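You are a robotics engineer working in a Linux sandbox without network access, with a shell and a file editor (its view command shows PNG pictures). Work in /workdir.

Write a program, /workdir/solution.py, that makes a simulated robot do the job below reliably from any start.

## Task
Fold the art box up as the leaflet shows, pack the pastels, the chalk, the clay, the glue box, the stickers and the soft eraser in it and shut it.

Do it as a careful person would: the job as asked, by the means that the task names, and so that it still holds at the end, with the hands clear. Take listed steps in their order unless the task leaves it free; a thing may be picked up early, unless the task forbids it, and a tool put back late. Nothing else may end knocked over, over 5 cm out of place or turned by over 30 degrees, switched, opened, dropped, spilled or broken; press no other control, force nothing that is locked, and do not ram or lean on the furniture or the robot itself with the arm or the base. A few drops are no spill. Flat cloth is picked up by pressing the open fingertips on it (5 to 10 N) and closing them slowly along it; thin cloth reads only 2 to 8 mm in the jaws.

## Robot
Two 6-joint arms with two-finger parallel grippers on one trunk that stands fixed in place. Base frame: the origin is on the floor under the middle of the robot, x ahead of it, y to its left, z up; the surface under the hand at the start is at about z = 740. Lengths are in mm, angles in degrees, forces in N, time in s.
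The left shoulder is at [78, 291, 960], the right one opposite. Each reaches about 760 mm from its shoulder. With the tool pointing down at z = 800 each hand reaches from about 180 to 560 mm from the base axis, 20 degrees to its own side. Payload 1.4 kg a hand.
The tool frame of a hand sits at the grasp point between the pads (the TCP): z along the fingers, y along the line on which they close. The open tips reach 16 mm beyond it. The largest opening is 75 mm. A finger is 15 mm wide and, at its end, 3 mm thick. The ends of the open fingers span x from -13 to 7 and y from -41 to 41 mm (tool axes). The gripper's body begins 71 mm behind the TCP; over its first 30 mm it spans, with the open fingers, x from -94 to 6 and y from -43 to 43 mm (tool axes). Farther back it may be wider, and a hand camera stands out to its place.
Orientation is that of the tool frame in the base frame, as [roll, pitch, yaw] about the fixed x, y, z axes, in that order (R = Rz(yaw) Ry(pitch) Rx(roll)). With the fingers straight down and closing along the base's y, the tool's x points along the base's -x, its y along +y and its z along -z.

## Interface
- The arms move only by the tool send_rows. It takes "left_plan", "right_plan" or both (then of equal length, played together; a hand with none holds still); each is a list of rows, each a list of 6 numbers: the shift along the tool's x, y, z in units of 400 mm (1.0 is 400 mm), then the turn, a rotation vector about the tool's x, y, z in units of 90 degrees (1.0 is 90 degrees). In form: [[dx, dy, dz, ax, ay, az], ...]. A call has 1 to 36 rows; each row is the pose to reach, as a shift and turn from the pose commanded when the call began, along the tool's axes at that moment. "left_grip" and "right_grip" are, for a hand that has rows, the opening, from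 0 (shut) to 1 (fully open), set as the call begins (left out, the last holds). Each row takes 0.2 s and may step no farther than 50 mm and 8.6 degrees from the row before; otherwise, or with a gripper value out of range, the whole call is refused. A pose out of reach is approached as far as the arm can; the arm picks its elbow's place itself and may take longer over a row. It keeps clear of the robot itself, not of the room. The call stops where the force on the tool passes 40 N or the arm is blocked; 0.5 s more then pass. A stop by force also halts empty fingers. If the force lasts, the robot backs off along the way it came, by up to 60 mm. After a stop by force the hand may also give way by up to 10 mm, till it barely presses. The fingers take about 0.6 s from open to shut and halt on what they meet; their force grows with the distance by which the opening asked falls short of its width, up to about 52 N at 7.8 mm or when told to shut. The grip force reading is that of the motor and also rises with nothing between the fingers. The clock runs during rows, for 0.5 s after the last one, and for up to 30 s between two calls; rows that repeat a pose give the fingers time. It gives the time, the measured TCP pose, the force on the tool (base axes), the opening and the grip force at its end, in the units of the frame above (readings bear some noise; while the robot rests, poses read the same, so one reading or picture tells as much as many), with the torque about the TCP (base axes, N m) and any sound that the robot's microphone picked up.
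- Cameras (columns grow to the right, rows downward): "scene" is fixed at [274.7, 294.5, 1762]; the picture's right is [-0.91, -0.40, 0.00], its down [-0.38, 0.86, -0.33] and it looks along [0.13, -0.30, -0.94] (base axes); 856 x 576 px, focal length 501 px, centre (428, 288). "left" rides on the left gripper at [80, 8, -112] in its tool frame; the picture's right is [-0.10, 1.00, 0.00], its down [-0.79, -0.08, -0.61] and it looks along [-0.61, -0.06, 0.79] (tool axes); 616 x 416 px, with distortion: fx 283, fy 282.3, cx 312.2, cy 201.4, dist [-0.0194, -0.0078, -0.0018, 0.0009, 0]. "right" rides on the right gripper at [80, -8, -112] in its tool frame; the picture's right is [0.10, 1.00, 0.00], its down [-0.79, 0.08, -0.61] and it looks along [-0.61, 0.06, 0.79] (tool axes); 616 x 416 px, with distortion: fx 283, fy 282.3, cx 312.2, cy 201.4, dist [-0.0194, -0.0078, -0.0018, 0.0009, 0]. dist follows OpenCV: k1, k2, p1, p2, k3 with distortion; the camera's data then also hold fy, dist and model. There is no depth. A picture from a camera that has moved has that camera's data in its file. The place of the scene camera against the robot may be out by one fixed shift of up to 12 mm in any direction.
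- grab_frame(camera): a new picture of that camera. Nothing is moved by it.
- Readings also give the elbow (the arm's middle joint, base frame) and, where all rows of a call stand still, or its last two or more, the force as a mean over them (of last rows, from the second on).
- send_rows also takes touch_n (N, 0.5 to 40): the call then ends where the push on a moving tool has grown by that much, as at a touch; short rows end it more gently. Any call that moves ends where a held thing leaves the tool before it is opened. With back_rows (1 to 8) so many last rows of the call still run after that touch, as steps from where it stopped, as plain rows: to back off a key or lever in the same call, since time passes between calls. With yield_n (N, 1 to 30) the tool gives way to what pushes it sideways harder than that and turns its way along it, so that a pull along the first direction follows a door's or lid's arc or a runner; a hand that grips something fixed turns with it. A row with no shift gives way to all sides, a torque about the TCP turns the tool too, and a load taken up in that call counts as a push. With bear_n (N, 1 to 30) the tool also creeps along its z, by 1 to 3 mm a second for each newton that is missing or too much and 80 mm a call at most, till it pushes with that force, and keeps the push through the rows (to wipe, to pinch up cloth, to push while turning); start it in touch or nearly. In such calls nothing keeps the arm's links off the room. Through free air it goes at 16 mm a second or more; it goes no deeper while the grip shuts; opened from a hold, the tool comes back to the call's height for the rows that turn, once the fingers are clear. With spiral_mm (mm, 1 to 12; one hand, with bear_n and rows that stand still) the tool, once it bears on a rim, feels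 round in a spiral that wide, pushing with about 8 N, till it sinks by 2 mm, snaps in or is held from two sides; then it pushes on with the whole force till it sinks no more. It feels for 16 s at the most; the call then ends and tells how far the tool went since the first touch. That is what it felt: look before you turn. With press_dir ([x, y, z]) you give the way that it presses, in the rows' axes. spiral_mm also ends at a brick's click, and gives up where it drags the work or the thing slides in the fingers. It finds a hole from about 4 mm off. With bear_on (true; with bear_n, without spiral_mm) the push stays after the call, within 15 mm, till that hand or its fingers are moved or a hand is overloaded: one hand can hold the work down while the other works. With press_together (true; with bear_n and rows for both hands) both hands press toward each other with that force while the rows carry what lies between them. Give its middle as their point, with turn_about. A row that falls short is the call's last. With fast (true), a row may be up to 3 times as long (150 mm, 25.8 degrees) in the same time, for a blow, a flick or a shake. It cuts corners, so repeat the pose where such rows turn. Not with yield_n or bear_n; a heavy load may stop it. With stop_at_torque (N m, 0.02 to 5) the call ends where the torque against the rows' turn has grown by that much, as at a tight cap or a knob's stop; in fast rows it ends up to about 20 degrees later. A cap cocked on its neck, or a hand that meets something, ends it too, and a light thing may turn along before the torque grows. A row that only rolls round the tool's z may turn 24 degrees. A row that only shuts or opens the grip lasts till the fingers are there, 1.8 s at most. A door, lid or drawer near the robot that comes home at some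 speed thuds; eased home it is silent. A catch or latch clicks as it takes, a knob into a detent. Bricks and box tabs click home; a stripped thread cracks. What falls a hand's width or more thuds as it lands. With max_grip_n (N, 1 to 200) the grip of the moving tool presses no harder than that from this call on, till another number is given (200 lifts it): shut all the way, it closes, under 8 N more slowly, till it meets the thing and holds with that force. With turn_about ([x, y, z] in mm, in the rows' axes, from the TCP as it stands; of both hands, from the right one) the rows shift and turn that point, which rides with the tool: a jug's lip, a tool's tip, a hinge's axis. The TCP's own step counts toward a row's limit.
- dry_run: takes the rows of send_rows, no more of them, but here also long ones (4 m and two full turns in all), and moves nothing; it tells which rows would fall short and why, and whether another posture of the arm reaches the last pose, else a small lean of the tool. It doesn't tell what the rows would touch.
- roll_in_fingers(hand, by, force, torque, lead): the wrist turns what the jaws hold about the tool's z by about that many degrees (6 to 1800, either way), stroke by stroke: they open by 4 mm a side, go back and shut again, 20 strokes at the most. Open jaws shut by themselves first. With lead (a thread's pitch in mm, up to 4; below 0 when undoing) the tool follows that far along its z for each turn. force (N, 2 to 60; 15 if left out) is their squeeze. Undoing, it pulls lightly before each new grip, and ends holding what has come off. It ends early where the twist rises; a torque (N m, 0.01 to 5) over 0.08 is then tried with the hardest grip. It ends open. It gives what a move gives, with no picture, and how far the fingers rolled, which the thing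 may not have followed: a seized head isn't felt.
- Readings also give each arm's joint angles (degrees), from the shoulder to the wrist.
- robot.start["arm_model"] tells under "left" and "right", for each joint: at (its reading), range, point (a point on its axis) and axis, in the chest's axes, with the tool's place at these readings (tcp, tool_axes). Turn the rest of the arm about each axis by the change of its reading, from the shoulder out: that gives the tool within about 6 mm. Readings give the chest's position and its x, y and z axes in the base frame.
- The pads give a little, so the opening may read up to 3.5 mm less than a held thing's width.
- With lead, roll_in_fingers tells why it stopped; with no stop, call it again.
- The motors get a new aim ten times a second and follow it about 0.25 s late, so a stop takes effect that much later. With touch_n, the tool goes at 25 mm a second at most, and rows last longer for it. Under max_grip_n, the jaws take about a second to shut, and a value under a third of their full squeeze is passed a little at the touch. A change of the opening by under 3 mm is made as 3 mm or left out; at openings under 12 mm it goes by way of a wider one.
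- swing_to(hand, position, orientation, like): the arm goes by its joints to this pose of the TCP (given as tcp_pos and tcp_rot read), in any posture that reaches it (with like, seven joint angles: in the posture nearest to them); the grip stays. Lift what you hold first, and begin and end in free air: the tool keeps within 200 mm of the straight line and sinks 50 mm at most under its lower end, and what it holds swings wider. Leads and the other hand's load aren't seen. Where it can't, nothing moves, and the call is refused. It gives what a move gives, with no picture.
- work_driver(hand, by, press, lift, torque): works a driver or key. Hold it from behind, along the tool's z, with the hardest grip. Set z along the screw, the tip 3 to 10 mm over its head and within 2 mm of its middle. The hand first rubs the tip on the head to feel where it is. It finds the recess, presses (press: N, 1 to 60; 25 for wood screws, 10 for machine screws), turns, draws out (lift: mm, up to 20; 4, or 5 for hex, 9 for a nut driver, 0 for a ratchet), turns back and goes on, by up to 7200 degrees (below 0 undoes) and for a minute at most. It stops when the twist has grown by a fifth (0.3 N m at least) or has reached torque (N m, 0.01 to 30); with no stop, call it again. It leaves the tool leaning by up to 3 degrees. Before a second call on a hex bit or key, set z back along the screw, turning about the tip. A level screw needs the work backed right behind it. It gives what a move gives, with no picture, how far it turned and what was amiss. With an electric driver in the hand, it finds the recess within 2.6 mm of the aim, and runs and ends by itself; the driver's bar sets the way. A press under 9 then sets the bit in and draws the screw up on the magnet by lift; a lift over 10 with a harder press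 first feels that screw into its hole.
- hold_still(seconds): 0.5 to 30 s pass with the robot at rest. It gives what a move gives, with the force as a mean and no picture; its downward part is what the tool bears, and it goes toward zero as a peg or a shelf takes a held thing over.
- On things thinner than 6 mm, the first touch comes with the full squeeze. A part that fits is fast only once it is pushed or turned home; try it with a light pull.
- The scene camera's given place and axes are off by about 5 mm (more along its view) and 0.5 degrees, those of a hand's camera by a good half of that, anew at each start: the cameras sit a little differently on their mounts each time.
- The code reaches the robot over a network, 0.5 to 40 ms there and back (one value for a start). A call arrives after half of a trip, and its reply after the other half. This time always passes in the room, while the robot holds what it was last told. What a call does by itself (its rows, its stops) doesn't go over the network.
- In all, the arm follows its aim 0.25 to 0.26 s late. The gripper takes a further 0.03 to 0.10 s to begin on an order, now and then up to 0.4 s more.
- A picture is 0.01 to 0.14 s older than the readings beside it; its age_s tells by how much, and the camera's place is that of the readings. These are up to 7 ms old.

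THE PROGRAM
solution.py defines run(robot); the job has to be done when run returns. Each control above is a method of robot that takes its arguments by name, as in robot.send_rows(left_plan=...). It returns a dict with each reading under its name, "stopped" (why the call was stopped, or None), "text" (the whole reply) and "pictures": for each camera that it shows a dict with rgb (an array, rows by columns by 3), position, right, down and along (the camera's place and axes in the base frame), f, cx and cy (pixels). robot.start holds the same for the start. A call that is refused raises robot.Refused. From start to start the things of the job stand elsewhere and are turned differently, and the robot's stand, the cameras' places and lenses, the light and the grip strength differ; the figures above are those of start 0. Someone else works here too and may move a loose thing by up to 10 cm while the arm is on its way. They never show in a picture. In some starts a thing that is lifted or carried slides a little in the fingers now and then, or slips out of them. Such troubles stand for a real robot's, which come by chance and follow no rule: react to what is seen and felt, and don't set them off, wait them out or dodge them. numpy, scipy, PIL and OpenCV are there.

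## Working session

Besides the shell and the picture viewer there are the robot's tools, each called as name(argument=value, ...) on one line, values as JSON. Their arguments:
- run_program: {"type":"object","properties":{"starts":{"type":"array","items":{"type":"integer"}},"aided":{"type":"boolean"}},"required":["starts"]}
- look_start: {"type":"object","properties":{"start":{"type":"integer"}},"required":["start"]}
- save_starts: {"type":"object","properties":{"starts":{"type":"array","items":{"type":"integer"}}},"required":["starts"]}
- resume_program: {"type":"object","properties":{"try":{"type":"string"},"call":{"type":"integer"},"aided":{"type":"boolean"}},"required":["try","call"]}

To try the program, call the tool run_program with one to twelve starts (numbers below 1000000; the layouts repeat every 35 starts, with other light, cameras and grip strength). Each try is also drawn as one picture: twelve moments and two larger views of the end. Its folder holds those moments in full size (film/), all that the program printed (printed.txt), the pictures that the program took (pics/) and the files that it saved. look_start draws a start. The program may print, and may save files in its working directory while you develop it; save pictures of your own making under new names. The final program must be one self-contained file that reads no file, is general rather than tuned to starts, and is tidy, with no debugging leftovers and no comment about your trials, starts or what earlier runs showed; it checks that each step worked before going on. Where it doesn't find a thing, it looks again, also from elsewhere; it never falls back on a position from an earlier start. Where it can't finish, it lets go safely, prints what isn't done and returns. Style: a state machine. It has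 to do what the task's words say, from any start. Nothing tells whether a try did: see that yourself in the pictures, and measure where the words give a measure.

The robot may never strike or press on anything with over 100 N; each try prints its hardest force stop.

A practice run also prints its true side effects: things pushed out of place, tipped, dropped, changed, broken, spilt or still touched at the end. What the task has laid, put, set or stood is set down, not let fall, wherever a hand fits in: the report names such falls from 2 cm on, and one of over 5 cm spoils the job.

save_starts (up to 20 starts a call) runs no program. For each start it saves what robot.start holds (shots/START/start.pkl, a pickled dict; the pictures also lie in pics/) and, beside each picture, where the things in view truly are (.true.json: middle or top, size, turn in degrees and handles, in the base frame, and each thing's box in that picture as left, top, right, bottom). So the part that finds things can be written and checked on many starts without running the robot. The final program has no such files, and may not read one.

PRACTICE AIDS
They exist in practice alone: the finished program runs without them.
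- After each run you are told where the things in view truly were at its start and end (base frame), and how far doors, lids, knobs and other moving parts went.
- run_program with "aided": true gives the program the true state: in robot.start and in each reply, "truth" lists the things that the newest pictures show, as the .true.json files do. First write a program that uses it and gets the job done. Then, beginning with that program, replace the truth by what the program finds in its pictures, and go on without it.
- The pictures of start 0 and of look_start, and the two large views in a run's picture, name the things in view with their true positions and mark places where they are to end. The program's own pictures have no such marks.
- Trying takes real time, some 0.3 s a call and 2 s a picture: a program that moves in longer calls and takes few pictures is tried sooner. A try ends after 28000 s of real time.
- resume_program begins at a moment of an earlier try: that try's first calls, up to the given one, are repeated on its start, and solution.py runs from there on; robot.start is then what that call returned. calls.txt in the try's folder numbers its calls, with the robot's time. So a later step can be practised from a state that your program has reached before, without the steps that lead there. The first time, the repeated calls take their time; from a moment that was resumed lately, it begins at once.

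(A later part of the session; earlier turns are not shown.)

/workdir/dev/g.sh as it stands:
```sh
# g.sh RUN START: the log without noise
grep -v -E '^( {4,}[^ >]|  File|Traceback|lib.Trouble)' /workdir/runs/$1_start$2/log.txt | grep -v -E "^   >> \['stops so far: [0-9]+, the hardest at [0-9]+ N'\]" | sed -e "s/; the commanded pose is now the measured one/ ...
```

```bash
cd /workdir; sh dev/g.sh 069 7 170 | sed -n '150,290p'
```

```text
  lifted: r tip [  14.8 -533.6   36.6] err [-1.3  1.4 -7.3] [ 0.5  0.6 -0. ] F [ 0.1 -0.3 -0.3] w 38.9
  put: r tip [46.6 -1.3  4.4] err [-2.7 -1.3 -1.5] [-0.2  0.7 -0. ] F [0.1 0.6 1.8] w 38.9
  found glue box [ 468.2 -164.   752.8] err [ 0.   0.3 -0.2] 0 (72, 40, 20) tilt 0 views 2
  put glue box [5.1 0.3]
== pack at call 431, 763 s, cpu 3.0
SNAP 31 look 0.82 [ 424. -156.] -6 err [-0.1 -0.2  0.3] tilt 0 top=84/90 inner=93/90
draw pastels [ 774. -143.] [ 675. -242.]
  found pastels [ 771.3 -141.3  748.5] err [-0.9  2.1  0.5] 1 (92, 54, 17) tilt 0 views 2
  pick pastels right [2.7 2.6]
  CLOSE right -5 [335.5  46.   27. ]
  CLOSE right 0 [333.8  46.2  19. ]
  poked: r tip [329.6  45.   11.7] err [-4.2 -1.2 -7.3] [-0.5  1.7  0.2] F [-3.9 -1.6  8.1] w 0.0
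  CLOSE right 0 [319.2  28.   19. ]
  drawn: r tip [316.9  30.   11.6] err [-2.3  2.  -7.5] [-0.5  0.8 -0. ] F [1.6 1.3 5.7] w 0.0
  CLOSE right -4 [316.9  30.   51.6]
  found pastels [ 759.4 -154.8  748.5] err [ 0.2 -1.5  0.5] 0 (92, 54, 17) tilt 0 views 2
  drawn pastels [121.3   0.5]
draw pastels [ 759. -155.] [ 632. -282.]
  found pastels [ 757.5 -153.   748.5] err [-1.7  0.3  0.5] 0 (92, 54, 17) tilt 0 views 2
  pick pastels right [2.6 0.5]
  CLOSE right -8 [322.8  32.9  26.6]
  CLOSE right -2 [322.2  34.3  18.6]
  poked: r tip [316.5  31.5  11.9] err [-5.8 -2.9 -6.7] [-0.8  2.1  0. ] F [-2.  -0.5  7.9] w 0.0
  CLOSE right 0 [303.4  10.9  18.6]
  drawn: r tip [299.9  10.7  11.7] err [-3.5 -0.2 -6.9] [-0.4  0.8 -0. ] F [1.2 2.4 6. ] w 0.0
  drawn: r tip [262.8 -36.3  12.1] err [-2.8 -0.3 -6.5] [-0.4  0.8 -0.1] F [2.1 1.1 6.4] w 0.0
  drawn: r tip [ 206.4 -105.9   12.2] err [-2.6  0.4 -6.5] [-0.3  0.7 -0.2] F [3.  1.1 6. ] w 0.0
  found pastels [ 638.1 -279.   748.5] err [ 0.9 -0.7  0.5] 1 (92, 54, 17) tilt 0 views 2
  drawn pastels [6.7 9.4]
  found pastels [ 637.6 -277.8  748.5] err [0.5 0.6 0.5] 1 (92, 54, 17) tilt 0 views 2
  pick pastels right [1.4 0.1]
  at pastels: r tip [223.2 -98.5   7.5] err [-0.3 -0.5 -1.3] [0.1 0.3 0.2] F [ 0.3  0.  -0.7] w 74.9
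  lifted: r tip [221.6 -99.1  39.5] err [-3.6 -0.7 -9.2] [-0.1  1.1 -0.1] F [-4.2  0.4 -0.7] w 54.5
  put: r tip [-40.2  27.3  11.6] err [-5.5 -2.5 -0. ] [-0.6  1.2  0.4] F [-0.8 -1.1  5.3] w 54.1
  found pastels [ 392.4 -125.9  751.3] err [ 2.2 -0.6  0.3] 0 (92, 54, 17) tilt 0 views 2
  put pastels [2.9 3. ]
== pack at call 522, 891 s, cpu 6.5
SNAP 32 look 0.86 [ 424. -156.] -6 err [ 0.1 -0.2  0.4] tilt 0 top=84/90 inner=93/90
draw clay [645. -70.] [621. -63.]
  found clay [643.2 -67.3 749. ] err [-1.  2.  0.] 0 (75, 30, 18) tilt 0 views 2
  pick clay right [3.  1.2]
  CLOSE right -5 [220.4 111.9  26.8]
  CLOSE right -7 [219.7 111.9  18.8]
  poked: r tip [212.6 108.9  14.7] err [-7.  -2.9 -4.1] [-1.1  1.5 -0. ] F [-1.9 -1.7  8.3] w 0.0
  CLOSE right 1 [215.5 112.5  18.7]
  drawn: r tip [210.7 110.6  14.5] err [-4.9 -1.9 -4.2] [-0.7  1.3  0.1] F [ 1.8 -1.3  7.6] w 0.0
  CLOSE right 1 [207.3 113.9  18.7]
  drawn: r tip [207.4 111.7  14.4] err [ 0.2 -2.1 -4.3] [-0.4  0.3 -0.3] F [ 3.  -0.8  6.5] w 0.0
  CLOSE right 1 [194.9 115.9  18.7]
  drawn: r tip [194.2 115.2  14.4] err [-0.7 -0.6 -4.3] [-0.3  0.5 -0.2] F [3.4 0.2 5.6] w 0.0
  CLOSE right -1 [194.2 115.4  54.4]
  found clay [627.2 -62.5 749. ] err [-0.  -0.2  0. ] 1 (75, 30, 18) tilt 0 views 2
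  drawn clay [6.5 0.3]
  found clay [627.3 -60.  749. ] err [0.1 2.4 0. ] 1 (75, 30, 18) tilt 0 views 2
  pick clay right [2.5 0.5]
  at clay: r tip [192.1 116.2   9. ] err [-0.7  2.4  0.3] [-0.  -0.2 -0.3] F [-0.6 -0.9 -0.6] w 57.1
  lifted: r tip [187.7 115.4  37.7] err [ -4.6  -1.8 -11. ] [-0.7  1.2  0.2] F [ 1.   0.3 -1.1] w 32.0
  put: r tip [-40.3 -37.1   8.5] err [-5.3 -2.  -3.5] [-0.7  1.1  0.1] F [-0.4  0.3  4.7] w 29.7
  found clay [ 387.1 -193.1  751.8] err [ 4.9 -2.8 -0.2] 0 (75, 30, 18) tilt 0 views 2
  put clay [5.6 1.2]
== pack at call 601, 991 s, cpu 7.1
SNAP 33 look 0.83 [ 424. -156.] -6 err [-0.3  0.2  0.3] tilt 0 top=85/90 inner=93/90
  found soft eraser [ 324.3 -582.2  748. ] err [ 2.2 -1.   0. ] -1 (60, 26, 16) tilt 0 views 2
  pick soft eraser right [2.9 1.4]
  at soft eraser: r tip [ -54.  -433.6    4.5] err [0.6 0.6 1.7] [-0.2 -0.4 -0.2] F [-0.6  0.   0.1] w 53.5
  lifted: r tip [ -55.3 -431.4   37.3] err [-0.7  2.7 -5.5] [0.4 0.3 0.1] F [ 1.5  0.1 -0.7] w 25.4
  put: r tip [-31.4 -39.7  21.3] err [ 1.6  0.4 -1.2] [ 0.  -0.4  0.1] F [ 0.3 -0.2  2. ] w 25.4
  found soft eraser [ 389.  -192.6  768.9] err [ 0.8  0.7 -0.1] 1 (60, 26, 16) tilt 0 views 2
  put soft eraser [2.2 0.1]
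== pack at call 666, 1064 s, cpu 2.5
SNAP 34 look 0.82 [ 424. -156.] -6 err [-0.3 -0.1  0.3] tilt 0 top=85/90 inner=94/90
draw chalk [716.  35.] [666. -51.]
  found chalk [713.1  35.8 750.5] err [-1.2  0.2  0.5] 2 (85, 36, 21) tilt 0 views 2
  pick chalk left [3. 1.]
  CLOSE left 0 [275.1 229.9  22.8]
  poked: l tip [270.9 229.7  18. ] err [-4.2 -0.2 -4.8] [ 0.2  1.5 -0.2] F [-0.  -0.8  5.7] w 0.0
  CLOSE left 0 [268.3 214.6  22.8]
  drawn: l tip [265.5 206.5  18.1] err [-2.8 -8.  -4.6] [-0.2  0.6 -0.8] F [2.2 0.6 4.9] w 0.0
  CLOSE left 0 [254.6 183.9  22.8]
  drawn: l tip [253.3 175.5  18.3] err [-1.4 -8.4 -4.5] [-0.3  0.3 -1.5] F [1.7 0.5 5.6] w 0.0
  OFF left [68.  10.5] call 727 [ 33.4  77.3  50.1   6.1  94.8 -87.1] [ 35.6  79.   51.8  11.2  90.1 -86. ]
  drawn: l tip [228.2 154.6  -1.1] err [ -5.9  16.6 -23.9] [1.8 3.1 1.4] F [2.8 3.6 4.4] w 0.0
  found chalk [707.   20.3 750.5] err [-0.2  1.6  0.5] 0 (85, 36, 21) tilt 0 views 2
  drawn chalk [82.6  4.8]
draw chalk [707.  20.] [681. 117.]
  found chalk [703.3  21.2 750.5] err [-4.   2.6  0.5] 5 (85, 36, 21) tilt 0 views 2
  pick chalk left [3.9 5.3]
  CLOSE left 0 [267.7 195.1  22.8]
  poked: l tip [263.7 198.   18. ] err [-4.   2.8 -4.8] [ 0.4  1.6 -0.1] F [-0.6  0.2  7. ] w 0.0
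  CLOSE left 0 [261.7 210.8  22.8]
  drawn: l tip [262.2 215.2  18. ] err [ 0.4  4.4 -4.8] [0.3 0.6 0.4] F [ 2.8 -2.3  5.5] w 0.0
  CLOSE left 0 [249.9 242.1  22.7]
  drawn: l tip [250.9 248.2  18.1] err [ 1.   6.1 -4.6] [0.5 0.7 0.7] F [ 2.  -2.8  6. ] w 0.0
  OFF left [66.1 11.2] call 740 [13.  65.8 75.2 -7.8 87.6 86.2] [11.8 67.4 77.1 -0.8 90.7 85. ]
  drawn: l tip [221.2 288.9  -0.7] err [-10.8  -0.1 -23.3] [ 0.8  3.  -0.2] F [ 5.3 -3.7  2.7] w 0.0
  found chalk [703.7  27.9 758. ] err [-2.5  0.2  8. ] -4 (85, 21, 36) tilt 0 views 2
  drawn chalk [92.1  2.2]
draw chalk [704.  28.] [674.  80.]
  found chalk [705.2  27.  750.5] err [-1.  -0.7  0.5] 1 (85, 36, 21) tilt 0 views 2
  pick chalk left [7.7 4.7]
draw chalk [705.  27.] [690.  85.]
  found chalk [700.7  27.8 750.5] err [-5.6  0.2  0.5] 5 (85, 36, 21) tilt 0 views 2
  pick chalk left [4.7 3.8]
  CLOSE left 0 [262.6 200.7  22.8]
  poked: l tip [259.  203.5  17.8] err [-3.6  2.8 -5. ] [0.6 1.4 0.1] F [-3.3  1.8  7.8] w 0.0
  CLOSE left 0 [259.  210.1  22.7]
  drawn: l tip [259.2 212.1  17.6] err [ 0.2  2.  -5.1] [0.4 0.4 0.3] F [ 2.1 -2.6  5.9] w 0.0
  CLOSE left 0 [251.9 228.9  22.7]
  drawn: l tip [254.1 233.9  18.1] err [ 2.2  5.1 -4.7] [0.3 0.4 0.8] F [ 2.4 -1.6  4.8] w 0.0
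  CLOSE left 0 [241.2 257.   22.7]
  drawn: l tip [243.9 262.2  18.3] err [ 2.7  5.2 -4.4] [0.2 0.2 0.7] F [ 2.8 -1.4  5.3] w 0.0
  found chalk [704.7  38.6 750.5] err [ 0.4 -1.1  0.5] 1 (85, 36, 21) tilt 0 views 2
  drawn chalk [48.7  0.3]
draw chalk [705.  39.] [668. -97.]
  found chalk [703.4  37.1 750.5] err [-0.9 -2.5  0.5] 0 (85, 36, 21) tilt 0 views 2
  pick chalk left [2.  0.8]
  CLOSE left 0 [252.  247.3  22.7]
  poked: l tip [247.1 249.4  18.4] err [-4.9  2.1 -4.3] [0.6 1.5 0. ] F [-1.8  0.7  6.5] w 0.0
  CLOSE left 0 [248.3 224.1  22.7]
  drawn: l tip [242.4 216.1  18.8] err [-5.9 -8.1 -3.9] [-0.3  1.  -1.3] F [-0.7  1.7  5.5] w 0.0
  CLOSE left 2 [240.9 177.8  22.8]
   >> ['stopped in row 6 (left hand): the force on the tool passed its limit at 50 N']
PRINT pack: an arm was stopped in row 6 (left hand): the force on the tool passed its limit at 50 N
== recover at call 769, 1213 s, cpu 18.2
SNAP 35 look 0.76 [ 422. -156.] -5 err [-0.8 -1.3  0.2] tilt 0 top=85/90 inner=94/90 flap=80/76
== pack at call 775, 1222 s, cpu 0.4
SNAP 36 look 0.75 [ 422. -156.] -5 err [-1.1 -1.1  0.2] tilt 0 top=85/90 inner=93/90 flap=80/76
draw chalk [703.  37.] [673.  89.]
  found chalk [699.4  25.3 750.5] err [-0.9 -1.4  0.5] 1 (85, 36, 21) tilt 0 views 2
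  pick chalk left [12.5  1.3]
draw chalk [699.  25.] [669.  77.]
  found chalk [699.1  26.2 750.5] err [-1.1 -0.5  0.5] 1 (85, 36, 21) tilt 0 views 2
  pick chalk left [1. 0.]
  CLOSE left 1 [253.6 212.6  22.6]
  poked: l tip [247.7 215.5  18.4] err [-5.9  2.9 -4.2] [ 0.7  1.5 -0. ] F [-3.1  2.2  8. ] w 0.0
  CLOSE left 1 [247.9 220.8  22.6]
  drawn: l tip [246.3 221.9  18.2] err [-1.6  1.1 -4.5] [0.5 0.6 0. ] F [ 0.4 -1.3  6.2] w 0.0
  CLOSE left 1 [236.4 237.3  22.7]
  drawn: l tip [235.5 238.3  18.6] err [-1.   1.  -4.1] [ 0.3  0.3 -0.1] F [ 0.7 -1.2  6.5] w 0.0
  drawn: l tip [217.9 263.   19. ] err [-1.4  1.  -3.8] [0.2 0.5 0.1] F [ 1.5 -2.3  6.3] w 0.0
  found chalk [673.8  75.1 750.5] err [0.5 1.5 0.5] 1 (85, 36, 21) tilt 0 views 2
```

```bash
cd /workdir; cat src/f_body.py; grep -n "TRUNK =" -A3 src/*.py; grep -n "def pokes" -B12 -A60 src/h_moves.py
```

```text
# ---------------------------------------------------------------- moving the arms

class Trouble(Exception):
    """A step cannot be done as things stand."""


class NoWay(Trouble):
    """An arm cannot get where it should; it has run into nothing."""


class Step(namedtuple('Step', 'pose force point', defaults=((0, 0, 0), TIP))):
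    """A pose of the tool, and the force with which a point of the tool is to push there."""

    def moved(self, T):
        return Step(T @ self.pose, T[:3, :3] @ np.asarray(self.force, float), self.point)


def steps(path, T=np.eye(4)):
    """A pose, a step or a list of them as a list of steps, moved by T."""
    path = path if isinstance(path, list) else [path]
    return [(step if isinstance(step, Step) else Step(step)).moved(T) for step in path]


class Arm:
    """An arm's readings, and its kinematics both as read (plain) and as calibrated (kin)."""
    adrift = True  # whether the commanded pose is known only roughly
    holding = False  # whether the jaws are shut on something
    load = None  # the thing that it carries

    def __init__(self, side, mirror=1):
        self.side, self.mirror = side, mirror
        self.plain, self.kin = Kinematics(side), Kinematics(side, 0 * ARM_DOUBT)
        self.name = side if mirror == 1 else {'left': 'right', 'right': 'left'}[side]
        self.camera = Camera(self.name, self)
        self.command = self.goal = None

    def read(self, reply):
        self.q = np.array(reply[self.name + '_joint angles'], float)[JOINTS]
        turn = Rotation.from_euler('xyz', reply[self.name + '_tcp_rot'], degrees=True).as_matrix()
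        self.reported = self.reflect(pose(reply[self.name + '_tcp_pos'], turn))
        self.force = np.multiply(reply[self.name + '_wrist_force'], [1, self.mirror, 1])
        self.opening = reply[self.name + '_grip_width']
        if self.command is None:
            self.command = self.goal = self.reported

    def reflect(self, T):
        """Turns a pose as the robot has it into the one that the program has, or back."""
        return T * np.outer([1, self.mirror, 1, 1], [1, self.mirror, 1, 1])

    @property
    def pose(self):
        """Where the tool really is."""
        return self.kin.forward(self.q) @ inv(self.plain.forward(self.q)) @ self.reported

    def solve(self, poses):
        return self.kin.inverse(poses)

    def trunk_room(self, q):
        centres, radii = self.kin.balls(q, self.opening)
        return TRUNK.room(centres[..., :-1, :], radii[:-1]).min(-1)

    def posture(self, T):
        """The joint angles for a pose that the arm is about to go to."""
        q, slack = self.solve(T)
        if slack < -2 or self.trunk_room(q) < min(self.trunk_room(self.q) - 1, 0):
            raise NoWay(f'a pose is out of reach of the {self.name} arm')
        return q

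    def pushing(self, q, force, point=TIP):
        """The joint angles to command: beyond the wanted ones by as much as the soft joints give under a force."""
        T, points, axes = self.kin.chain(q)
        levers = (T[..., :3, :3] @ np.asarray(point, float) + T[..., :3, 3])[..., None, :] - points
        torques = np.cross(axes, levers / 1000) @ np.asarray(force, float)
        return q + np.degrees(torques / STIFFNESS) + torques * FLEX

    def command_for(self, step):
        return self.plain.forward(self.pushing(self.posture(step.pose), step.force, step.point))


class Body:
    """Both arms, and what they have to keep clear of.

    With mirror = -1 the program sees the robot and the room with left and right swapped.
    """

    def __init__(self, robot):
        self.robot, self.reply = robot, robot.start
        self.reset(1)

    def reset(self, mirror):
        self.left, self.right, self.scene = Arm('left', mirror), Arm('right', mirror), Camera('scene')
        self.mirror, self.box, self.blocks, self.heard = mirror, None, {}, ''
        self.note(self.reply)

    def note(self, reply):
        self.reply = {name: value for name, value in reply.items() if name != 'pictures'}
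        for arm in (self.left, self.right):
            arm.read(reply)
        self.heard += ' '.join(line for line in reply.get('text', '').split('\n') if line.startswith('heard'))
        return reply

    def other(self, arm):
        return self.right if arm is self.left else self.left

    def see(self, camera):
        balls = [arm.kin.balls(arm.q, arm.opening) for arm in (self.left, self.right)]
        picture = self.robot.grab_frame(camera=camera.name)['pictures'][camera.name]
        return View(camera, picture if self.mirror == 1 else reflected(picture), [np.concatenate(part) for part in zip(*balls)])

    def anchor(self, arm):
        """Commands a pose outright, so that rows count from a known one. The hand must be in free air."""
        T = arm.reflect(arm.command)
        turn = Rotation.from_matrix(T[:3, :3]).as_euler('xyz', degrees=True)
        self.note(self.robot.swing_to(hand=arm.name, position=T[:3, 3].tolist(), orientation=turn.tolist()))
        arm.adrift = False

    def room(self, arm, q, opening, box=None, other=None, touching=(), skip=()):
        """The least room round the arm in each posture.

        The fingers may meet the panels in touching, and with the floor the table; what is in skip does not count at all.
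        """
        centres, radii = arm.kin.balls(q, opening)
        hand = slice(FINGER_BALLS, len(radii) - 12)
        own = np.linalg.norm(centres[..., hand, None, :] - centres[..., None, -3:, :], axis=-1) - radii[hand, None] - radii[-3:] - 5
        centres, radii = centres[..., :-1, :], radii[:-1]
        if arm.load is not None:
            T = arm.kin.forward(q) @ arm.load.pose
            length, width, height = arm.load.size
            spots = np.array([(x * (length - height) / 2, y * (width - height) / 2, 0)
                              for x in (-1, -0.33, 0.33, 1) for y in (-1, 1)])
            held = spots @ np.swapaxes(T[..., :3, :3], -1, -2) + T[..., None, :3, 3]
            centres, radii = np.concatenate([centres, held], -2), np.r_[radii, np.full(len(spots), height * 0.6)]
        room = TRUNK.room(centres, radii + 12)
        if 'partner' not in skip:
            partner = self.other(arm)
            others, other_radii = partner.kin.balls(partner.q if other is None else other, partner.opening)
            squares = (centres ** 2).sum(-1)[..., None] + (others ** 2).sum(-1) - 2 * centres @ others.T
            room = np.minimum(room, (np.sqrt(np.maximum(squares, 0)) - 1.25 * other_radii).min(-1) - 1.25 * radii - 4)
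        for name, block in self.blocks.items():
            if name not in skip:
                room = np.minimum(room, block.room(centres, radii))
        if (box or self.box) is not None:
            room = np.minimum(room, (box or self.box).room(centres, radii, skip, touching))
        height = (centres[..., 2] - radii - TABLE)[..., FINGER_BALLS * ('floor' in touching):]
        return np.min([room.min(-1), height.min(-1), own.min((-1, -2))], 0)

    def margin(self, arm, poses, opening, box=None, other=None, touching=PANELS, skip=()):
        """For each pose the least of the joints' slack and the room round the arm; below 0 it will not do."""
        q, margin = arm.solve(np.asarray(poses))
        reached = margin > 0
        if reached.any():
            room = self.room(arm, q[reached], np.broadcast_to(opening, margin.shape)[reached], box, other, touching, skip)
            margin[reached] = np.minimum(margin[reached], room)
        return margin

    def route(self, arm, goal, opening, skip=0):
        """Postures that lead to the goal through free air, and by how much they keep clear; skip rules out the likeliest."""
        first, last = arm.plain.inverse(arm.command)[0], arm.posture(goal)
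        levers = np.array([8, 8, 6, 4, 3.5, 2.5])  # about how many mm the hand moves for a degree of each joint
        ends = self.room(arm, np.array([first, last]), opening)
        random, count = np.random.default_rng(skip), 160
        spread = np.linspace(0.2, 1, count)[:, None]

        def raised(q, level):
            moves = random.uniform([0, 0, -60], [130, 80, 130], (count, 3)) * spread ** 0.5
            moves[:5] = np.outer(level, [1, 0, 0])
            T = arm.kin.forward(q)
            inward = unit((arm.kin.base - T[:3, 3]) * [1, 1, 0])
            lifted, slack = arm.solve(np.array([up(pose(max(pull, 0) * inward) @ T @ pose([0, 0, -back]), height) for height, back, pull in moves]))
            return np.where(slack[:, None] > 0, lifted, q)

        starts, stops = raised(first, np.arange(5) * 40), raised(last, np.arange(5) * 40)
        middles = (starts + stops) / 2
        middles[5:] += (spread * random.normal([-4, -5, 0, 0, 0, 0], [18, 14, 18, 20, 20, 20], (count, 6)))[5:]
        routes = np.stack(np.broadcast_arrays(first, starts, np.clip(middles, *(LIMITS + [3, -3]).T), stops, last), 1)
        costs = np.linalg.norm(np.diff(routes, axis=1) * levers, axis=-1).sum(1)
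        costs += 4 * (arm.load is not None) * arm.kin.forward(routes)[..., 2, 3].max(1)
        best = None
        for stops in routes[np.argsort(costs)[skip:]]:
            way = np.vstack([np.linspace(a, b, int(np.linalg.norm((a - b) * levers) / 25) + 2)[1:]
                             for a, b in zip(stops, stops[1:]) if np.abs(a - b).max() > 0.01] or [last])
            wanted = np.minimum(ends[0] + 0.1 * np.linalg.norm((way - first) * levers, axis=1),
                                ends[1] + 0.1 * np.linalg.norm((way - last) * levers, axis=1))
            spare = (self.room(arm, way, opening) - np.minimum(wanted - 3, 20)).min()
            if best is None or spare > best[1]:
                best = way, spare
            if spare >= 0:
                break
        return best

    def travel(self, arm, goal, opening=None):
        """Goes to a pose through free air."""
        for skip in (0, 10, 30):
            way, spare = self.route(arm, goal, max(arm.opening, opening or 0), skip)
            if spare < -22:
                raise NoWay(f'there is no free way for the {arm.name} arm')
            arm.goal, commands = goal, list(arm.plain.forward(way[(len(way) - 1) % 2::2]))
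            try:
                self.play({arm: commands}, {} if opening is None else {arm: opening}, 49 if arm.load is None else 26, 8.4)
            except NoWay:
                continue
            if arm.adrift or (gap(arm.command, arm.reported) > [20, 8]).any():
                self.anchor(arm)
            return
        raise NoWay(f'the {arm.name} arm does not get where it should')

    def go(self, paths, openings=(), **options):
        """Moves one arm or both along straight lines through their steps."""
        paths = {arm: steps(path) for arm, path in paths.items()}
        commands = {arm: [arm.command_for(step) for step in path] for arm, path in paths.items()}
        for arm, path in paths.items():
            arm.goal = path[-1].pose
        self.play(commands, dict(openings), **options)

    def grip(self, arm, opening, wait=3, **options):
        self.play({arm: [arm.command]}, {arm: opening}, wait=wait, **options)

    def play(self, commands, openings, stride=25, turn=8, wait=0, **options):
        """Sends the commanded poses as rows; wait rows more repeat the last."""
        rows = {arm: [arm.command] for arm in commands}
        for k in range(max(map(len, commands.values()))):
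            legs = {arm: (rows[arm][-1], path[min(k, len(path) - 1)]) for arm, path in commands.items()}
            count = max(1, math.ceil(max((gap(*leg) / [stride, turn]).max() for leg in legs.values())))
            for arm, leg in legs.items():
                rows[arm] += [blend(*leg, (i + 1) / count) for i in range(count)]
        rows = {arm: path[1:] + path[-1:] * wait for arm, path in rows.items()}
        while any(rows.values()):
            call, done = dict(options), 36
            for arm, path in rows.items():
                shifts = [arm.reflect(inv(arm.command) @ row) for row in path[:done]]
                call[arm.name + '_plan'] = [np.r_[T[:3, 3] / 400, logr(T[:3, :3]) / (np.pi / 2)].tolist() for T in shifts]
                if arm in openings:
                    call[arm.name + '_grip'] = float(np.clip(openings[arm] / OPEN, 0, 1))
                arm.holding = openings.get(arm, 0) == 0 and (arm.holding or openings.get(arm) == 0) and arm.opening > 0.7
            reply = self.note(self.robot.send_rows(**call))
            stop = reply['stopped'] or ''
            short = re.search(r'out of reach.*\(row (\d+):.*short by ([\d.]+) mm and ([\d.]+)', reply['text'])
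            for arm, path in rows.items():
                if stop:
                    arm.command = arm.reported
                elif short:
                    before, row = ([arm.command] + path)[:int(short[1]) + 1][-2:]
                    arm.command = blend(row, before, min((np.float32(short.groups()[1:]) / (gap(before, row) + 1)).max(), 1))
                else:
                    arm.command = path[:done][-1]
                arm.adrift |= bool(stop or short)
            if 'left the tool' in stop and not any(arm.holding and arm.name in stop for arm in rows):
                done = int(re.search(r'row (\d+)', stop + ' row 1')[1])  # the fingers only lost touch with something
                return self.play({arm: path[min(done, len(path) - 1):] for arm, path in rows.items()}, openings, stride, turn, **options)
            if stop or short:
                raise Trouble(f'an arm was {stop}') if stop else NoWay('a move fell short')
            rows = {arm: path[done:] for arm, path in rows.items()}
src/b_arm.py:13:TRUNK = Block(pose([22.5, 0, 857.5]), (265, 910, 65))  # the slab that carries both arms
src/b_arm.py-14-FINGER_BALLS = 28
src/b_arm.py-15-OPEN = 75  # the jaws' widest opening
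src/b_arm.py-16-
292-
293-# How the fingers may stand on something: how far they point away from the shoulder, the hand's spin, and the lean's bearing.
294-STANCES = [(pitch, 0, 0) for pitch in (0, -15, 18, 32)] + list(itertools.product([41], (0, 90, -90), [0]))
295-CLOSE_STANCES = list(itertools.product((-20, -35), (0, 60, -60), (0, 50, -50)))
296-FAR_STANCES = list(itertools.product((50, 60), (90, -90), [0]))  # these slide on flat card
297-
298-
299-def stretch(arm, points):
300-    """How much nearer to an arm's shoulder or farther from it points lie than is best for it."""
301-    return np.abs(np.linalg.norm((points - arm.kin.base)[..., :2], axis=-1) - 420)
302-
303-
304:def pokes(arm, points, pitch, spin, turn):
305-    """The shut fingers on each of some points, in one stance; they touch with their lower edge."""
306-    headings = [bearing(point - arm.kin.base) + turn for point in points]
307-    return np.array([tip_at(point + Rz(heading) @ [6 * sin(pitch), 0, 4 * abs(sin(pitch))], hand_down(heading, pitch, 0, spin))
308-                     for point, heading in zip(points, headings)])
309-
310-
311-def handle_on(block, way):
312-    """Where on its top a thing is best pressed to draw it along a way without tipping it, and by how much that may be missed."""
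313-    lead = 0.9 * block.size[2] * unit(way) @ block.pose[:3, :2]  # so far ahead of the fingers the thing bears on the table
314-    return -lead / 2, (block.size[:2] - np.abs(lead)) / 2
315-
316-
317-def pull_along(poses, force):
318-    return force * (DOWN + 0.4 * unit(app(poses[-1], TIP) - app(poses[0], TIP) + 1e-6))
319-
320-
321-def drag_path(poses, force):
322-    """The fingers come down on something, press on it and draw it along."""
323-    pull = pull_along(poses, force)
324-    return steps([up(poses[0], 40), up(poses[0], 8), Step(poses[0], force * DOWN)] + [Step(T, pull) for T in poses[1:]])
```

```bash
cd /workdir; cat dev/mk2.py | head -80; cat dev/usex.sh; cat solution.py; grep -n "def grasps" -A28 src/h_moves.py; sed -n 1,30p src/b_arm.py
```

```text
"""mk2.py stop [from] [run]: offline reach check from a checkpoint, then write the dev stub"""
import sys,os,glob,pickle,traceback
from harness2 import *
import shots
class Mock:
    Refused=Exception
    def __init__(s): s.start={}; s.t=0; s.w={}
    def swing_to(s,**k): return dict(stopped=None,text='',time_s=s.t)
    def hold_still(s,seconds): s.t+=seconds; return dict(stopped=None,text="",time_s=s.t)
    def send_rows(s,**k):
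        r=dict(stopped=None,text='heard: click')
        for n in ('left','right'):
            if n+'_grip' in k: s.w[n]=max(k[n+'_grip']*75,2 if k.get('max_grip_n')!=GRIP_FORCE else 0)
        s.t+=.2*len(k.get('left_plan') or k['right_plan'])+.5; r['time_s']=s.t; return r
class MockJob(DevJob):
    def check_lid(s): return None
    def note(s,r):
        if 'left_tcp_pos' in r: return super().note(r)
        for a in (s.left,s.right): a.q=a.kin.inverse(a.goal)[0]; a.reported=a.plain.forward(a.q); a.opening=s.robot.r.w.get(a.name,a.opening)
        s.t=r['time_s']; s.heard+='click'; return r
    def plan_move(s,*a):
        r=super().plan_move(*a); s.width=r and r[1].width; return r
    def grip(s,arm,o,*a,**k):
        super().grip(arm,o,*a,**k)
        if k.get('max_grip_n')==GRIP_FORCE: arm.opening=s.robot.r.w[arm.name]=s.width
        elif o==0 and k: arm.opening=s.robot.r.w[arm.name]=9
def brief(f='log.txt'): return ''.join(l for l in open(f) if not l.startswith('  ') or any(k in l for k in ('CLOSE','route')))
if __name__=='__main__':
    stop=sys.argv[1] if len(sys.argv)>1 and sys.argv[1]!='-' else None
    open('/workdir/solution.py','w').write(f"import sys; sys.path.insert(0,'/workdir/dev')\nfrom harness2 import *\ndef run(robot): launch(robot,{stop!r})\n")
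    if len(sys.argv)>2:
        m=Mock(); os.makedirs('/tmp/mock',exist_ok=True); os.chdir('/tmp/mock')
        f=max(glob.glob(f'/workdir/runs/{sys.argv[3] if len(sys.argv)>3 else "*"}/k2_{sys.argv[2]}_*.pkl'),key=os.path.getmtime); ck=pickle.load(open(f,'rb')); os.utime(f)
        print('resume',f.split('/')[3],'call',ck['n']); m.start['time_s']=m.t=ck['d']['t']
        try: launch(m,stop,MockJob); print(brief(),'mock ok')
        except Exception: print(open('log.txt').read()[-1500:])
printf "import sys; sys.path.insert(0,'/workdir/dev')\nfrom x import run\n" > /workdir/solution.py
cd /workdir/dev && python3 -c "import x"
import sys; sys.path.insert(0,'/workdir/dev')
from harness2 import *
def run(robot): launch(robot,None)
281:def grasps(size):
282-    """The ways to grip a lying thing from above."""
283-    found = []
284-    for turn, pitch, roll in itertools.product((0, 90, 180, 270), (0, -12, 12, -24, 24, -34, 34, -43, 43), (0, -7, 7, -14, 14)):
285-        width = size[1 - turn // 90 % 2]
286-        if width < 62 and width * abs(sin(roll)) < size[2] - 7:
287-            point = 0, 0, 3 + 7 * abs(sin(pitch)) + width / 2 * abs(sin(roll)) - size[2] / 2
288-            worth = -abs(pitch) / 5 - abs(roll) / 2 - (width - size[1]) / 8
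289-            found.append(Grasp(worth, tip_at(point, hand_down(turn, pitch, roll)), tip_at(point, hand_down(turn, pitch)), width))
290-    return found
291-
292-
293-# How the fingers may stand on something: how far they point away from the shoulder, the hand's spin, and the lean's bearing.
294-STANCES = [(pitch, 0, 0) for pitch in (0, -15, 18, 32)] + list(itertools.product([41], (0, 90, -90), [0]))
295-CLOSE_STANCES = list(itertools.product((-20, -35), (0, 60, -60), (0, 50, -50)))
296-FAR_STANCES = list(itertools.product((50, 60), (90, -90), [0]))  # these slide on flat card
297-
298-
299-def stretch(arm, points):
300-    """How much nearer to an arm's shoulder or farther from it points lie than is best for it."""
301-    return np.abs(np.linalg.norm((points - arm.kin.base)[..., :2], axis=-1) - 420)
302-
303-
304-def pokes(arm, points, pitch, spin, turn):
305-    """The shut fingers on each of some points, in one stance; they touch with their lower edge."""
306-    headings = [bearing(point - arm.kin.base) + turn for point in points]
307-    return np.array([tip_at(point + Rz(heading) @ [6 * sin(pitch), 0, 4 * abs(sin(pitch))], hand_down(heading, pitch, 0, spin))
308-                     for point, heading in zip(points, headings)])
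309-


# ---------------------------------------------------------------- the arms

JOINTS = [0, 1, 3, 4, 5, 6]  # where the six joints stand among the seven readings
LIMITS = np.array([[-148, 173], [-88, 118], [2, 175], [-88, 88], [2, 178], [-118, 118.0]])
STIFFNESS = np.array([80, 80, 80, 10, 10, 10.0])  # N m per radian
FLEX = np.array([0.06, 0.06, 0.06, 0.6, 0.6, 0.6])  # degrees per N m that the readings do not show
HOME, LEAN = np.array([10, 25, 90, 65, 90, 10.0]), -0.7
SHOULDER, UPPER_ARM, FOREARM, WRIST_LINK, FOREARM_BEND = 20.0, 264.0, 252.2, 74.1, 13.76
WRIST = np.array([-44.1, 0, -166.2])  # the wrist's centre in the tool frame
TIP = np.array([0, 0, 14.0])  # the fingertips in the tool frame
TRUNK = Block(pose([22.5, 0, 857.5]), (265, 910, 65))  # the slab that carries both arms
FINGER_BALLS = 28
OPEN = 75  # the jaws' widest opening


def tip_at(point, R, offset=TIP):
    """The tool pose that puts a point of the tool at a point in the room."""
    return pose(np.asarray(point, float) - R @ np.asarray(offset, float), R)


def slack_of(q):
    """The joints' least distance from a limit."""
    return np.minimum(q - LIMITS[:, 0], LIMITS[:, 1] - q).min(-1)


def sag(q):
    """By how much the arm's weight bends each joint beyond its reading."""
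    _, q2, q3, q4, q5, _ = np.moveaxis(q, -1, 0)
```

```bash
cd /workdir; sh dev/g.sh 069 4 150 | sed -n '1,135p' | grep -v "evidence\|poked\|drawn:"
```

```text
blank [ 419.7 -364.9] -37.9 err [-0.3  1.1] 0.1 offsets [ 0.1  0.  -0.  -1.7  0.5 -1.1  0.3  0.4  0.7  0.  -0.1] [-0.1  0.1  0.7  0.7  0.  -2.7 -0.2  
things [('past', (3, 0, 1, 17)), ('glue', (6, 6, -11, 20)), ('stic', (0, 3, 0, 20)), ('chal', (2, 1, 1, 21)), ('clay', False), ('soft', (-1, 1, -5, 16
table [ 215. -215.] -45.0 [(array([ 0.7, -0.7,  0. ]), np.float64(992.7779207859128)), (array([-0.7, -0.7,  0. ]), np.float64(376.1808075912433))]
== plan_work at call 64, 106 s, cpu 27.1
work -15.5 [ 385. -146.] -10 [(402, -295, -10), (385, -146, -10)] {'chalk'} [] 0
== drag_blank at call 71, 117 s, cpu 3.2
SNAP 0 look 0.95 [ 420. -365.] -38 err [ 0.  -0.3 -0.1] tilt 0 
drag 9 2 [ 403. -297.] -11
   >> ['heard: thud']
SNAP 1 look 0.94 [ 406. -298.] -14 err [ 0.2  0.1 -0.1] tilt 0 
== drag_blank at call 82, 144 s, cpu 0.7
SNAP 2 look 0.95 [ 406. -297.] -14 err [-0.2  0.4  0. ] tilt 0 
drag 9 2 [ 385. -146.] -10
  CLOSE right -64 [-61.8  61.5   1.2]
SNAP 3 look 0.94 [ 384. -141.] -10 err [ 0.4  0.  -0.2] tilt 0 
== drag_blank at call 98, 180 s, cpu 0.8
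SNAP 4 look 0.95 [ 384. -141.] -10 err [-0.3 -0.4 -0.1] tilt 0 
== hook_side at call 103, 187 s, cpu 0.2
plan 7
  CLOSE left 3 [-87.8  21.4 105.7]
  CLOSE left -2 [-110.5   17.7   92.8]
  side: l tip [-104.7   15.2   99.6] err [ 5.8 -2.4  6.8] [-0.6 -1.3 -0.3] F [ 0.9 -0.3 -1.2] w 2.2
  OFF left [17.5  3.1] call 116 [ 59.7  22.4  99.1  20.2  89.9 -49.3] [ 58.8  22.6  98.1  18.1  90.6 -49.7]
== carry_blank at call 119, 222 s, cpu 0.1
  landed: l tip [-99.4   6.3  32.3] err [ 8.6 -4.  10.4] [-0.9 -2.2 -0. ] F [-0.8  0.5  2.4] w 2.2
SNAP 5 near far 0.85 [ 384. -144.] -10 err [ 1.4 -0.1 -0. ] tilt 0 far=19 near=56
== raise_sides at call 128, 238 s, cpu 0.4
SNAP 6 far far_front_ear 0.81 [ 378. -143.] -12 err [0.3 0.9 0.1] tilt 0 far=90 ffe=-39
== raise_sides at call 140, 276 s, cpu 0.5
  CLOSE right 2 [-41.3 -10.6  14.6]
SNAP 7 near near_front_ear 0.82 [ 378. -142.] -12 err [-1.5  1.3 -0.2] tilt 0 near=89/86 nfe=-38
== raise_sides at call 148, 295 s, cpu 0.5
== front_ears at call 148, 295 s, cpu 0.0
plan 12
  grip: r tip [ 129.1 -114.8   33.6] err [0.6 2.1 0.5] [ 0.1 -0.1  0.2] F [ 0.1 -0.1 -0.9] w 2.2
  OFF right [22.1  8.4] call 156 [ 1.2 45.7 89.  54.4 79.5 63.5] [ 1.1 46.2 89.3 50.3 75.8 71. ]
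  bent: r tip [ 61.9 -64.3  36. ] err [-15.9 -16.7   2.3] [-3.   1.1  7.8] F [-0.6 -3.9  4.4] w 2.5
SNAP 8 far_front_ear 0.79 [ 375. -138.] -18 err [-1.1  1.2 -0.1] tilt 0 near=88/85 ffe=75
== front_ears at call 161, 321 s, cpu 0.5
plan -35
  grip: r tip [-128.5 -115.9   35.8] err [0.9 0.8 3.2] [-0.2 -0.4 -0.2] F [0.3 2.4 1.9] w 2.2
  bent: r tip [-60.9 -98.   38.5] err [ 1.2 -0.1  3.9] [-0.1 -0.9 -0.4] F [-0.6  0.3  5.2] w 2.2
SNAP 9 near_front_ear 0.75 [ 375. -138.] -17 err [-1.5  0.8 -0.2] tilt 0 nfe=29
== front_ears at call 173, 340 s, cpu 0.6
plan -11
  grip: r tip [ -80.5 -121.4   33.3] err [ 1.9 -0.6 -1.1] [ 0.2 -0.5  0.2] F [0.6 0.2 0. ] w 2.2
  bent: r tip [-59.6 -76.1  35.2] err [ 1.3 -0.4 -0.4] [-0.2 -0.7 -0.6] F [-1.  -0.1 -1.2] w 2.2
SNAP 10 near_front_ear 0.79 [ 374. -138.] -18 err [-1.7  1.3 -0.3] tilt 0 nfe=50
== front_ears at call 185, 359 s, cpu 0.7
plan -11
  grip: r tip [ -70.3 -110.    36.4] err [0.3 0.8 1.1] [ 0.2 -0.   0.3] F [-0.1 -1.9  1.3] w 2.2
  bent: r tip [-61.7 -76.5  37.3] err [-0.5 -0.8  1.5] [ 0.   0.1 -0.8] F [ 2.  -0.6  0.9] w 2.2
SNAP 11 near_front_ear 0.80 [ 374. -138.] -18 err [-1.5  1.2 -0.3] tilt 0 nfe=52
== front_ears at call 197, 373 s, cpu 0.7
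plan -11
  grip: r tip [ -68.9 -109.7   36.4] err [ 0.5 -0.2  1.1] [ 0.3 -0.2 -0. ] F [-0.1  0.2 -0.1] w 2.2
  bent: r tip [-61.  -76.5  37.2] err [ 0.2 -0.8  1.3] [-0.1  0.  -0.7] F [ 0.1 -0.7  1.4] w 2.2
SNAP 12 near_front_ear 0.80 [ 374. -138.] -18 err [-1.7  0.8 -0.3] tilt 0 nfe=54
== front_ears at call 209, 388 s, cpu 0.7
plan -11
  grip: r tip [ -68.  -107.8   35.1] err [ 0.4  0.5 -0.1] [ 0.4 -0.1 -0.2] F [-0.   0.   0.1] w 2.2
  bent: r tip [-61.  -76.4  36.1] err [-0.1 -0.7  0.5] [-0.1 -0.2 -0.8] F [ 0.4 -0.9  0.3] w 2.2
SNAP 13 near_front_ear 0.79 [ 374. -139.] -18 err [-1.5  0.5 -0.3] tilt 0 nfe=56
== front_ears at call 221, 403 s, cpu 0.7
PRINT front_ears: the right hand cannot reach its work
== recover at call 221, 403 s, cpu 0.2
  OFF left [16.8  3.4] call 226 [ 42.4  45.7  98.1   7.1  67.5 -53.3] [ 42.6  46.1  98.4   9.6  67.2 -52.9]
SNAP 14 far_front_ear near_front_ear 0.85 [ 374. -139.] -17 err [-0.1 -0.1 -0.2] tilt 0 ffe=78/75 nfe=57/54
SNAP 15 far_front_ear near_front_ear 0.85 [ 374. -138.] -18 err [-0.2  0.2 -0.2] tilt 0 ffe=77 nfe=55
== front_ears at call 233, 418 s, cpu 0.8
PRINT front_ears: the right hand cannot reach its work
== recover at call 239, 431 s, cpu 0.3
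  OFF left [17.2  3.3] call 241 [ 40.9  46.8  94.9  13.3  63.2 -62.6] [ 41.2  47.1  95.6  15.6  63.4 -62.4]
SNAP 16 far_front_ear near_front_ear 0.85 [ 373. -138.] -17 err [-0.1 -0.6 -0. ] tilt 0 ffe=78/75 nfe=57/54
SNAP 17 far_front_ear near_front_ear 0.85 [ 373. -138.] -17 err [-0.3 -0.1 -0.1] tilt 0 ffe=77 nfe=55
== front_ears at call 248, 446 s, cpu 0.9
plan 0 (array([ 373., -150.]), -17)
SNAP 18 look 0.78 [ 372. -145.] -18 err [-1.6  0.9 -0.3] tilt 0 
  grip: r tip [ -69.5 -106.5   37.1] err [-0.4  1.3  0.9] [ 0.2 -0.  -0.3] F [-1.  -1.8  1.2] w 2.2
  CLOSE right -3 [-76.7 -50.3  35.6]
  bent: r tip [-76.6 -52.6  36.4] err [ 0.1 -2.3  0.9] [-0.2 -0.3 -0.4] F [-0.1 -1.3  0.2] w 2.2
SNAP 19 near_front_ear 0.79 [ 372. -146.] -18 err [-1.5  0.8 -0.2] tilt 0 nfe=82
== front_ears at call 269, 493 s, cpu 1.4
== raise_front at call 269, 493 s, cpu 0.0
SNAP 20 front 0.78 [ 372. -145.] -18 err [-2.3  1.  -0.3] tilt 0 ffe=77/83 front=44
== roll_front at call 279, 514 s, cpu 0.5
== lock_front at call 288, 527 s, cpu 0.1
   >> ['heard: click, click']
  slid: r tip [ -0.2 -84.5  13.6] err [-0.2 -1.3 -3.4] [-0.3 -0.4  0.5] F [-1.  -0.1  9.7] w 9.2
  pressed: r tip [  0.9 -83.4  53.8] err [ 0.9  0.  -1.2] [-0.2 -0.5 -0. ] F [ 0.4  0.2 26.8] w 0.0
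== back_ears at call 295, 540 s, cpu 0.1
  front: r tip [  0.2 -83.7  20.5] err [ 0.2 -0.5  2.5] [-0.  -0.2  0.1] F [0.3 0.2 1. ] w 8.7
plan 9 (array([ 370., -180.]), -22)
SNAP 21 back 0.87 [ 372. -182.] -22 err [-0.6  0.8  0. ] tilt 0 top=85/90 inner=95/91 back=0
  swept 62: l tip [-110.7   64.5   28. ] err [-5.7  1.2  1.1] [-0.   1.  -0.3] F [ 1.6  0.5 -0.6] w 62.2
  swept 0: l tip [-100.3   55.    30.1] err [-0.3  8.   2.1] [0.8 0.3 0.7] F [-1.1  2.1  0.6] w 6.2
  swept 40: l tip [-99.8  51.3  84.8] err [ 0.2  4.3 -3.2] [ 0.5 -0.1  0.4] F [ 3.  -1.4 -0.5] w 40.3
SNAP 22 near_back_ear 0.84 [ 371. -183.] -22 err [-0.4  0.5 -0.1] tilt 0 nbe=91 top=84/90 inner=94/91
== back_ears at call 310, 570 s, cpu 1.2
plan 5 (array([ 370., -180.]), 26)
SNAP 23 back 0.82 [ 384. -175.] 20 err [-0.2  0.9  0. ] tilt 1 top=84/90 inner=94/91 back=17/9 lid=0/7
  swept 62: l tip [121.8  65.6  34.9] err [16.7  2.3  8. ] [-0.5 -2.8  1.2] F [-2.7  3.6  1.1] w 61.9
  swept 0: l tip [102.8  48.4  30.8] err [2.8 1.4 2.8] [-0.3 -0.6  0. ] F [-1.1  1.2  0.3] w 0.0
  swept 40: l tip [103.4  51.   81.5] err [ 3.4  4.  -6.5] [ 0.5 -0.3  0.2] F [ 1.2 -1.3 -1.1] w 40.0
SNAP 24 far_back_ear 0.77 [ 375. -183.] 26 err [ 1.6  1.6 -0. ] tilt 0 fbe=-3/-9 top=84/90 inner=94/91 back=16/-0
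== back_ears at call 324, 592 s, cpu 1.0
plan 13
  swept 62: l tip [111.7  64.6  30.3] err [7.7 1.3 3.4] [-0.2 -0.9  0.5] F [-1.3  3.4 -0.3] w 61.9
  swept 0: l tip [98.3 55.2 30.1] err [-1.7  8.2  2.1] [ 1.2  0.2 -0.9] F [-0.4  4.6  1. ] w 6.4
  swept 40: l tip [99.4 48.  82.1] err [-0.6  1.  -5.9] [ 0.4  0.3 -0.2] F [ 1.  -1.9 -0.9] w 40.3
SNAP 25 far_back_ear 0.83 [ 376. -186.] 26 err [ 1.1  0.4 -0.1] tilt 0 fbe=89 top=84/90 inner=94/90 back=16/-0
```

```bash
cd /workdir/runs/069_start4; python3 -c "
import cv2,numpy as np
cv2.imwrite('/tmp/a.png',np.vstack([cv2.imread(f'snap_{k:02d}.png') for k in (7,8,23)]))"
```

```text
(no output)
```

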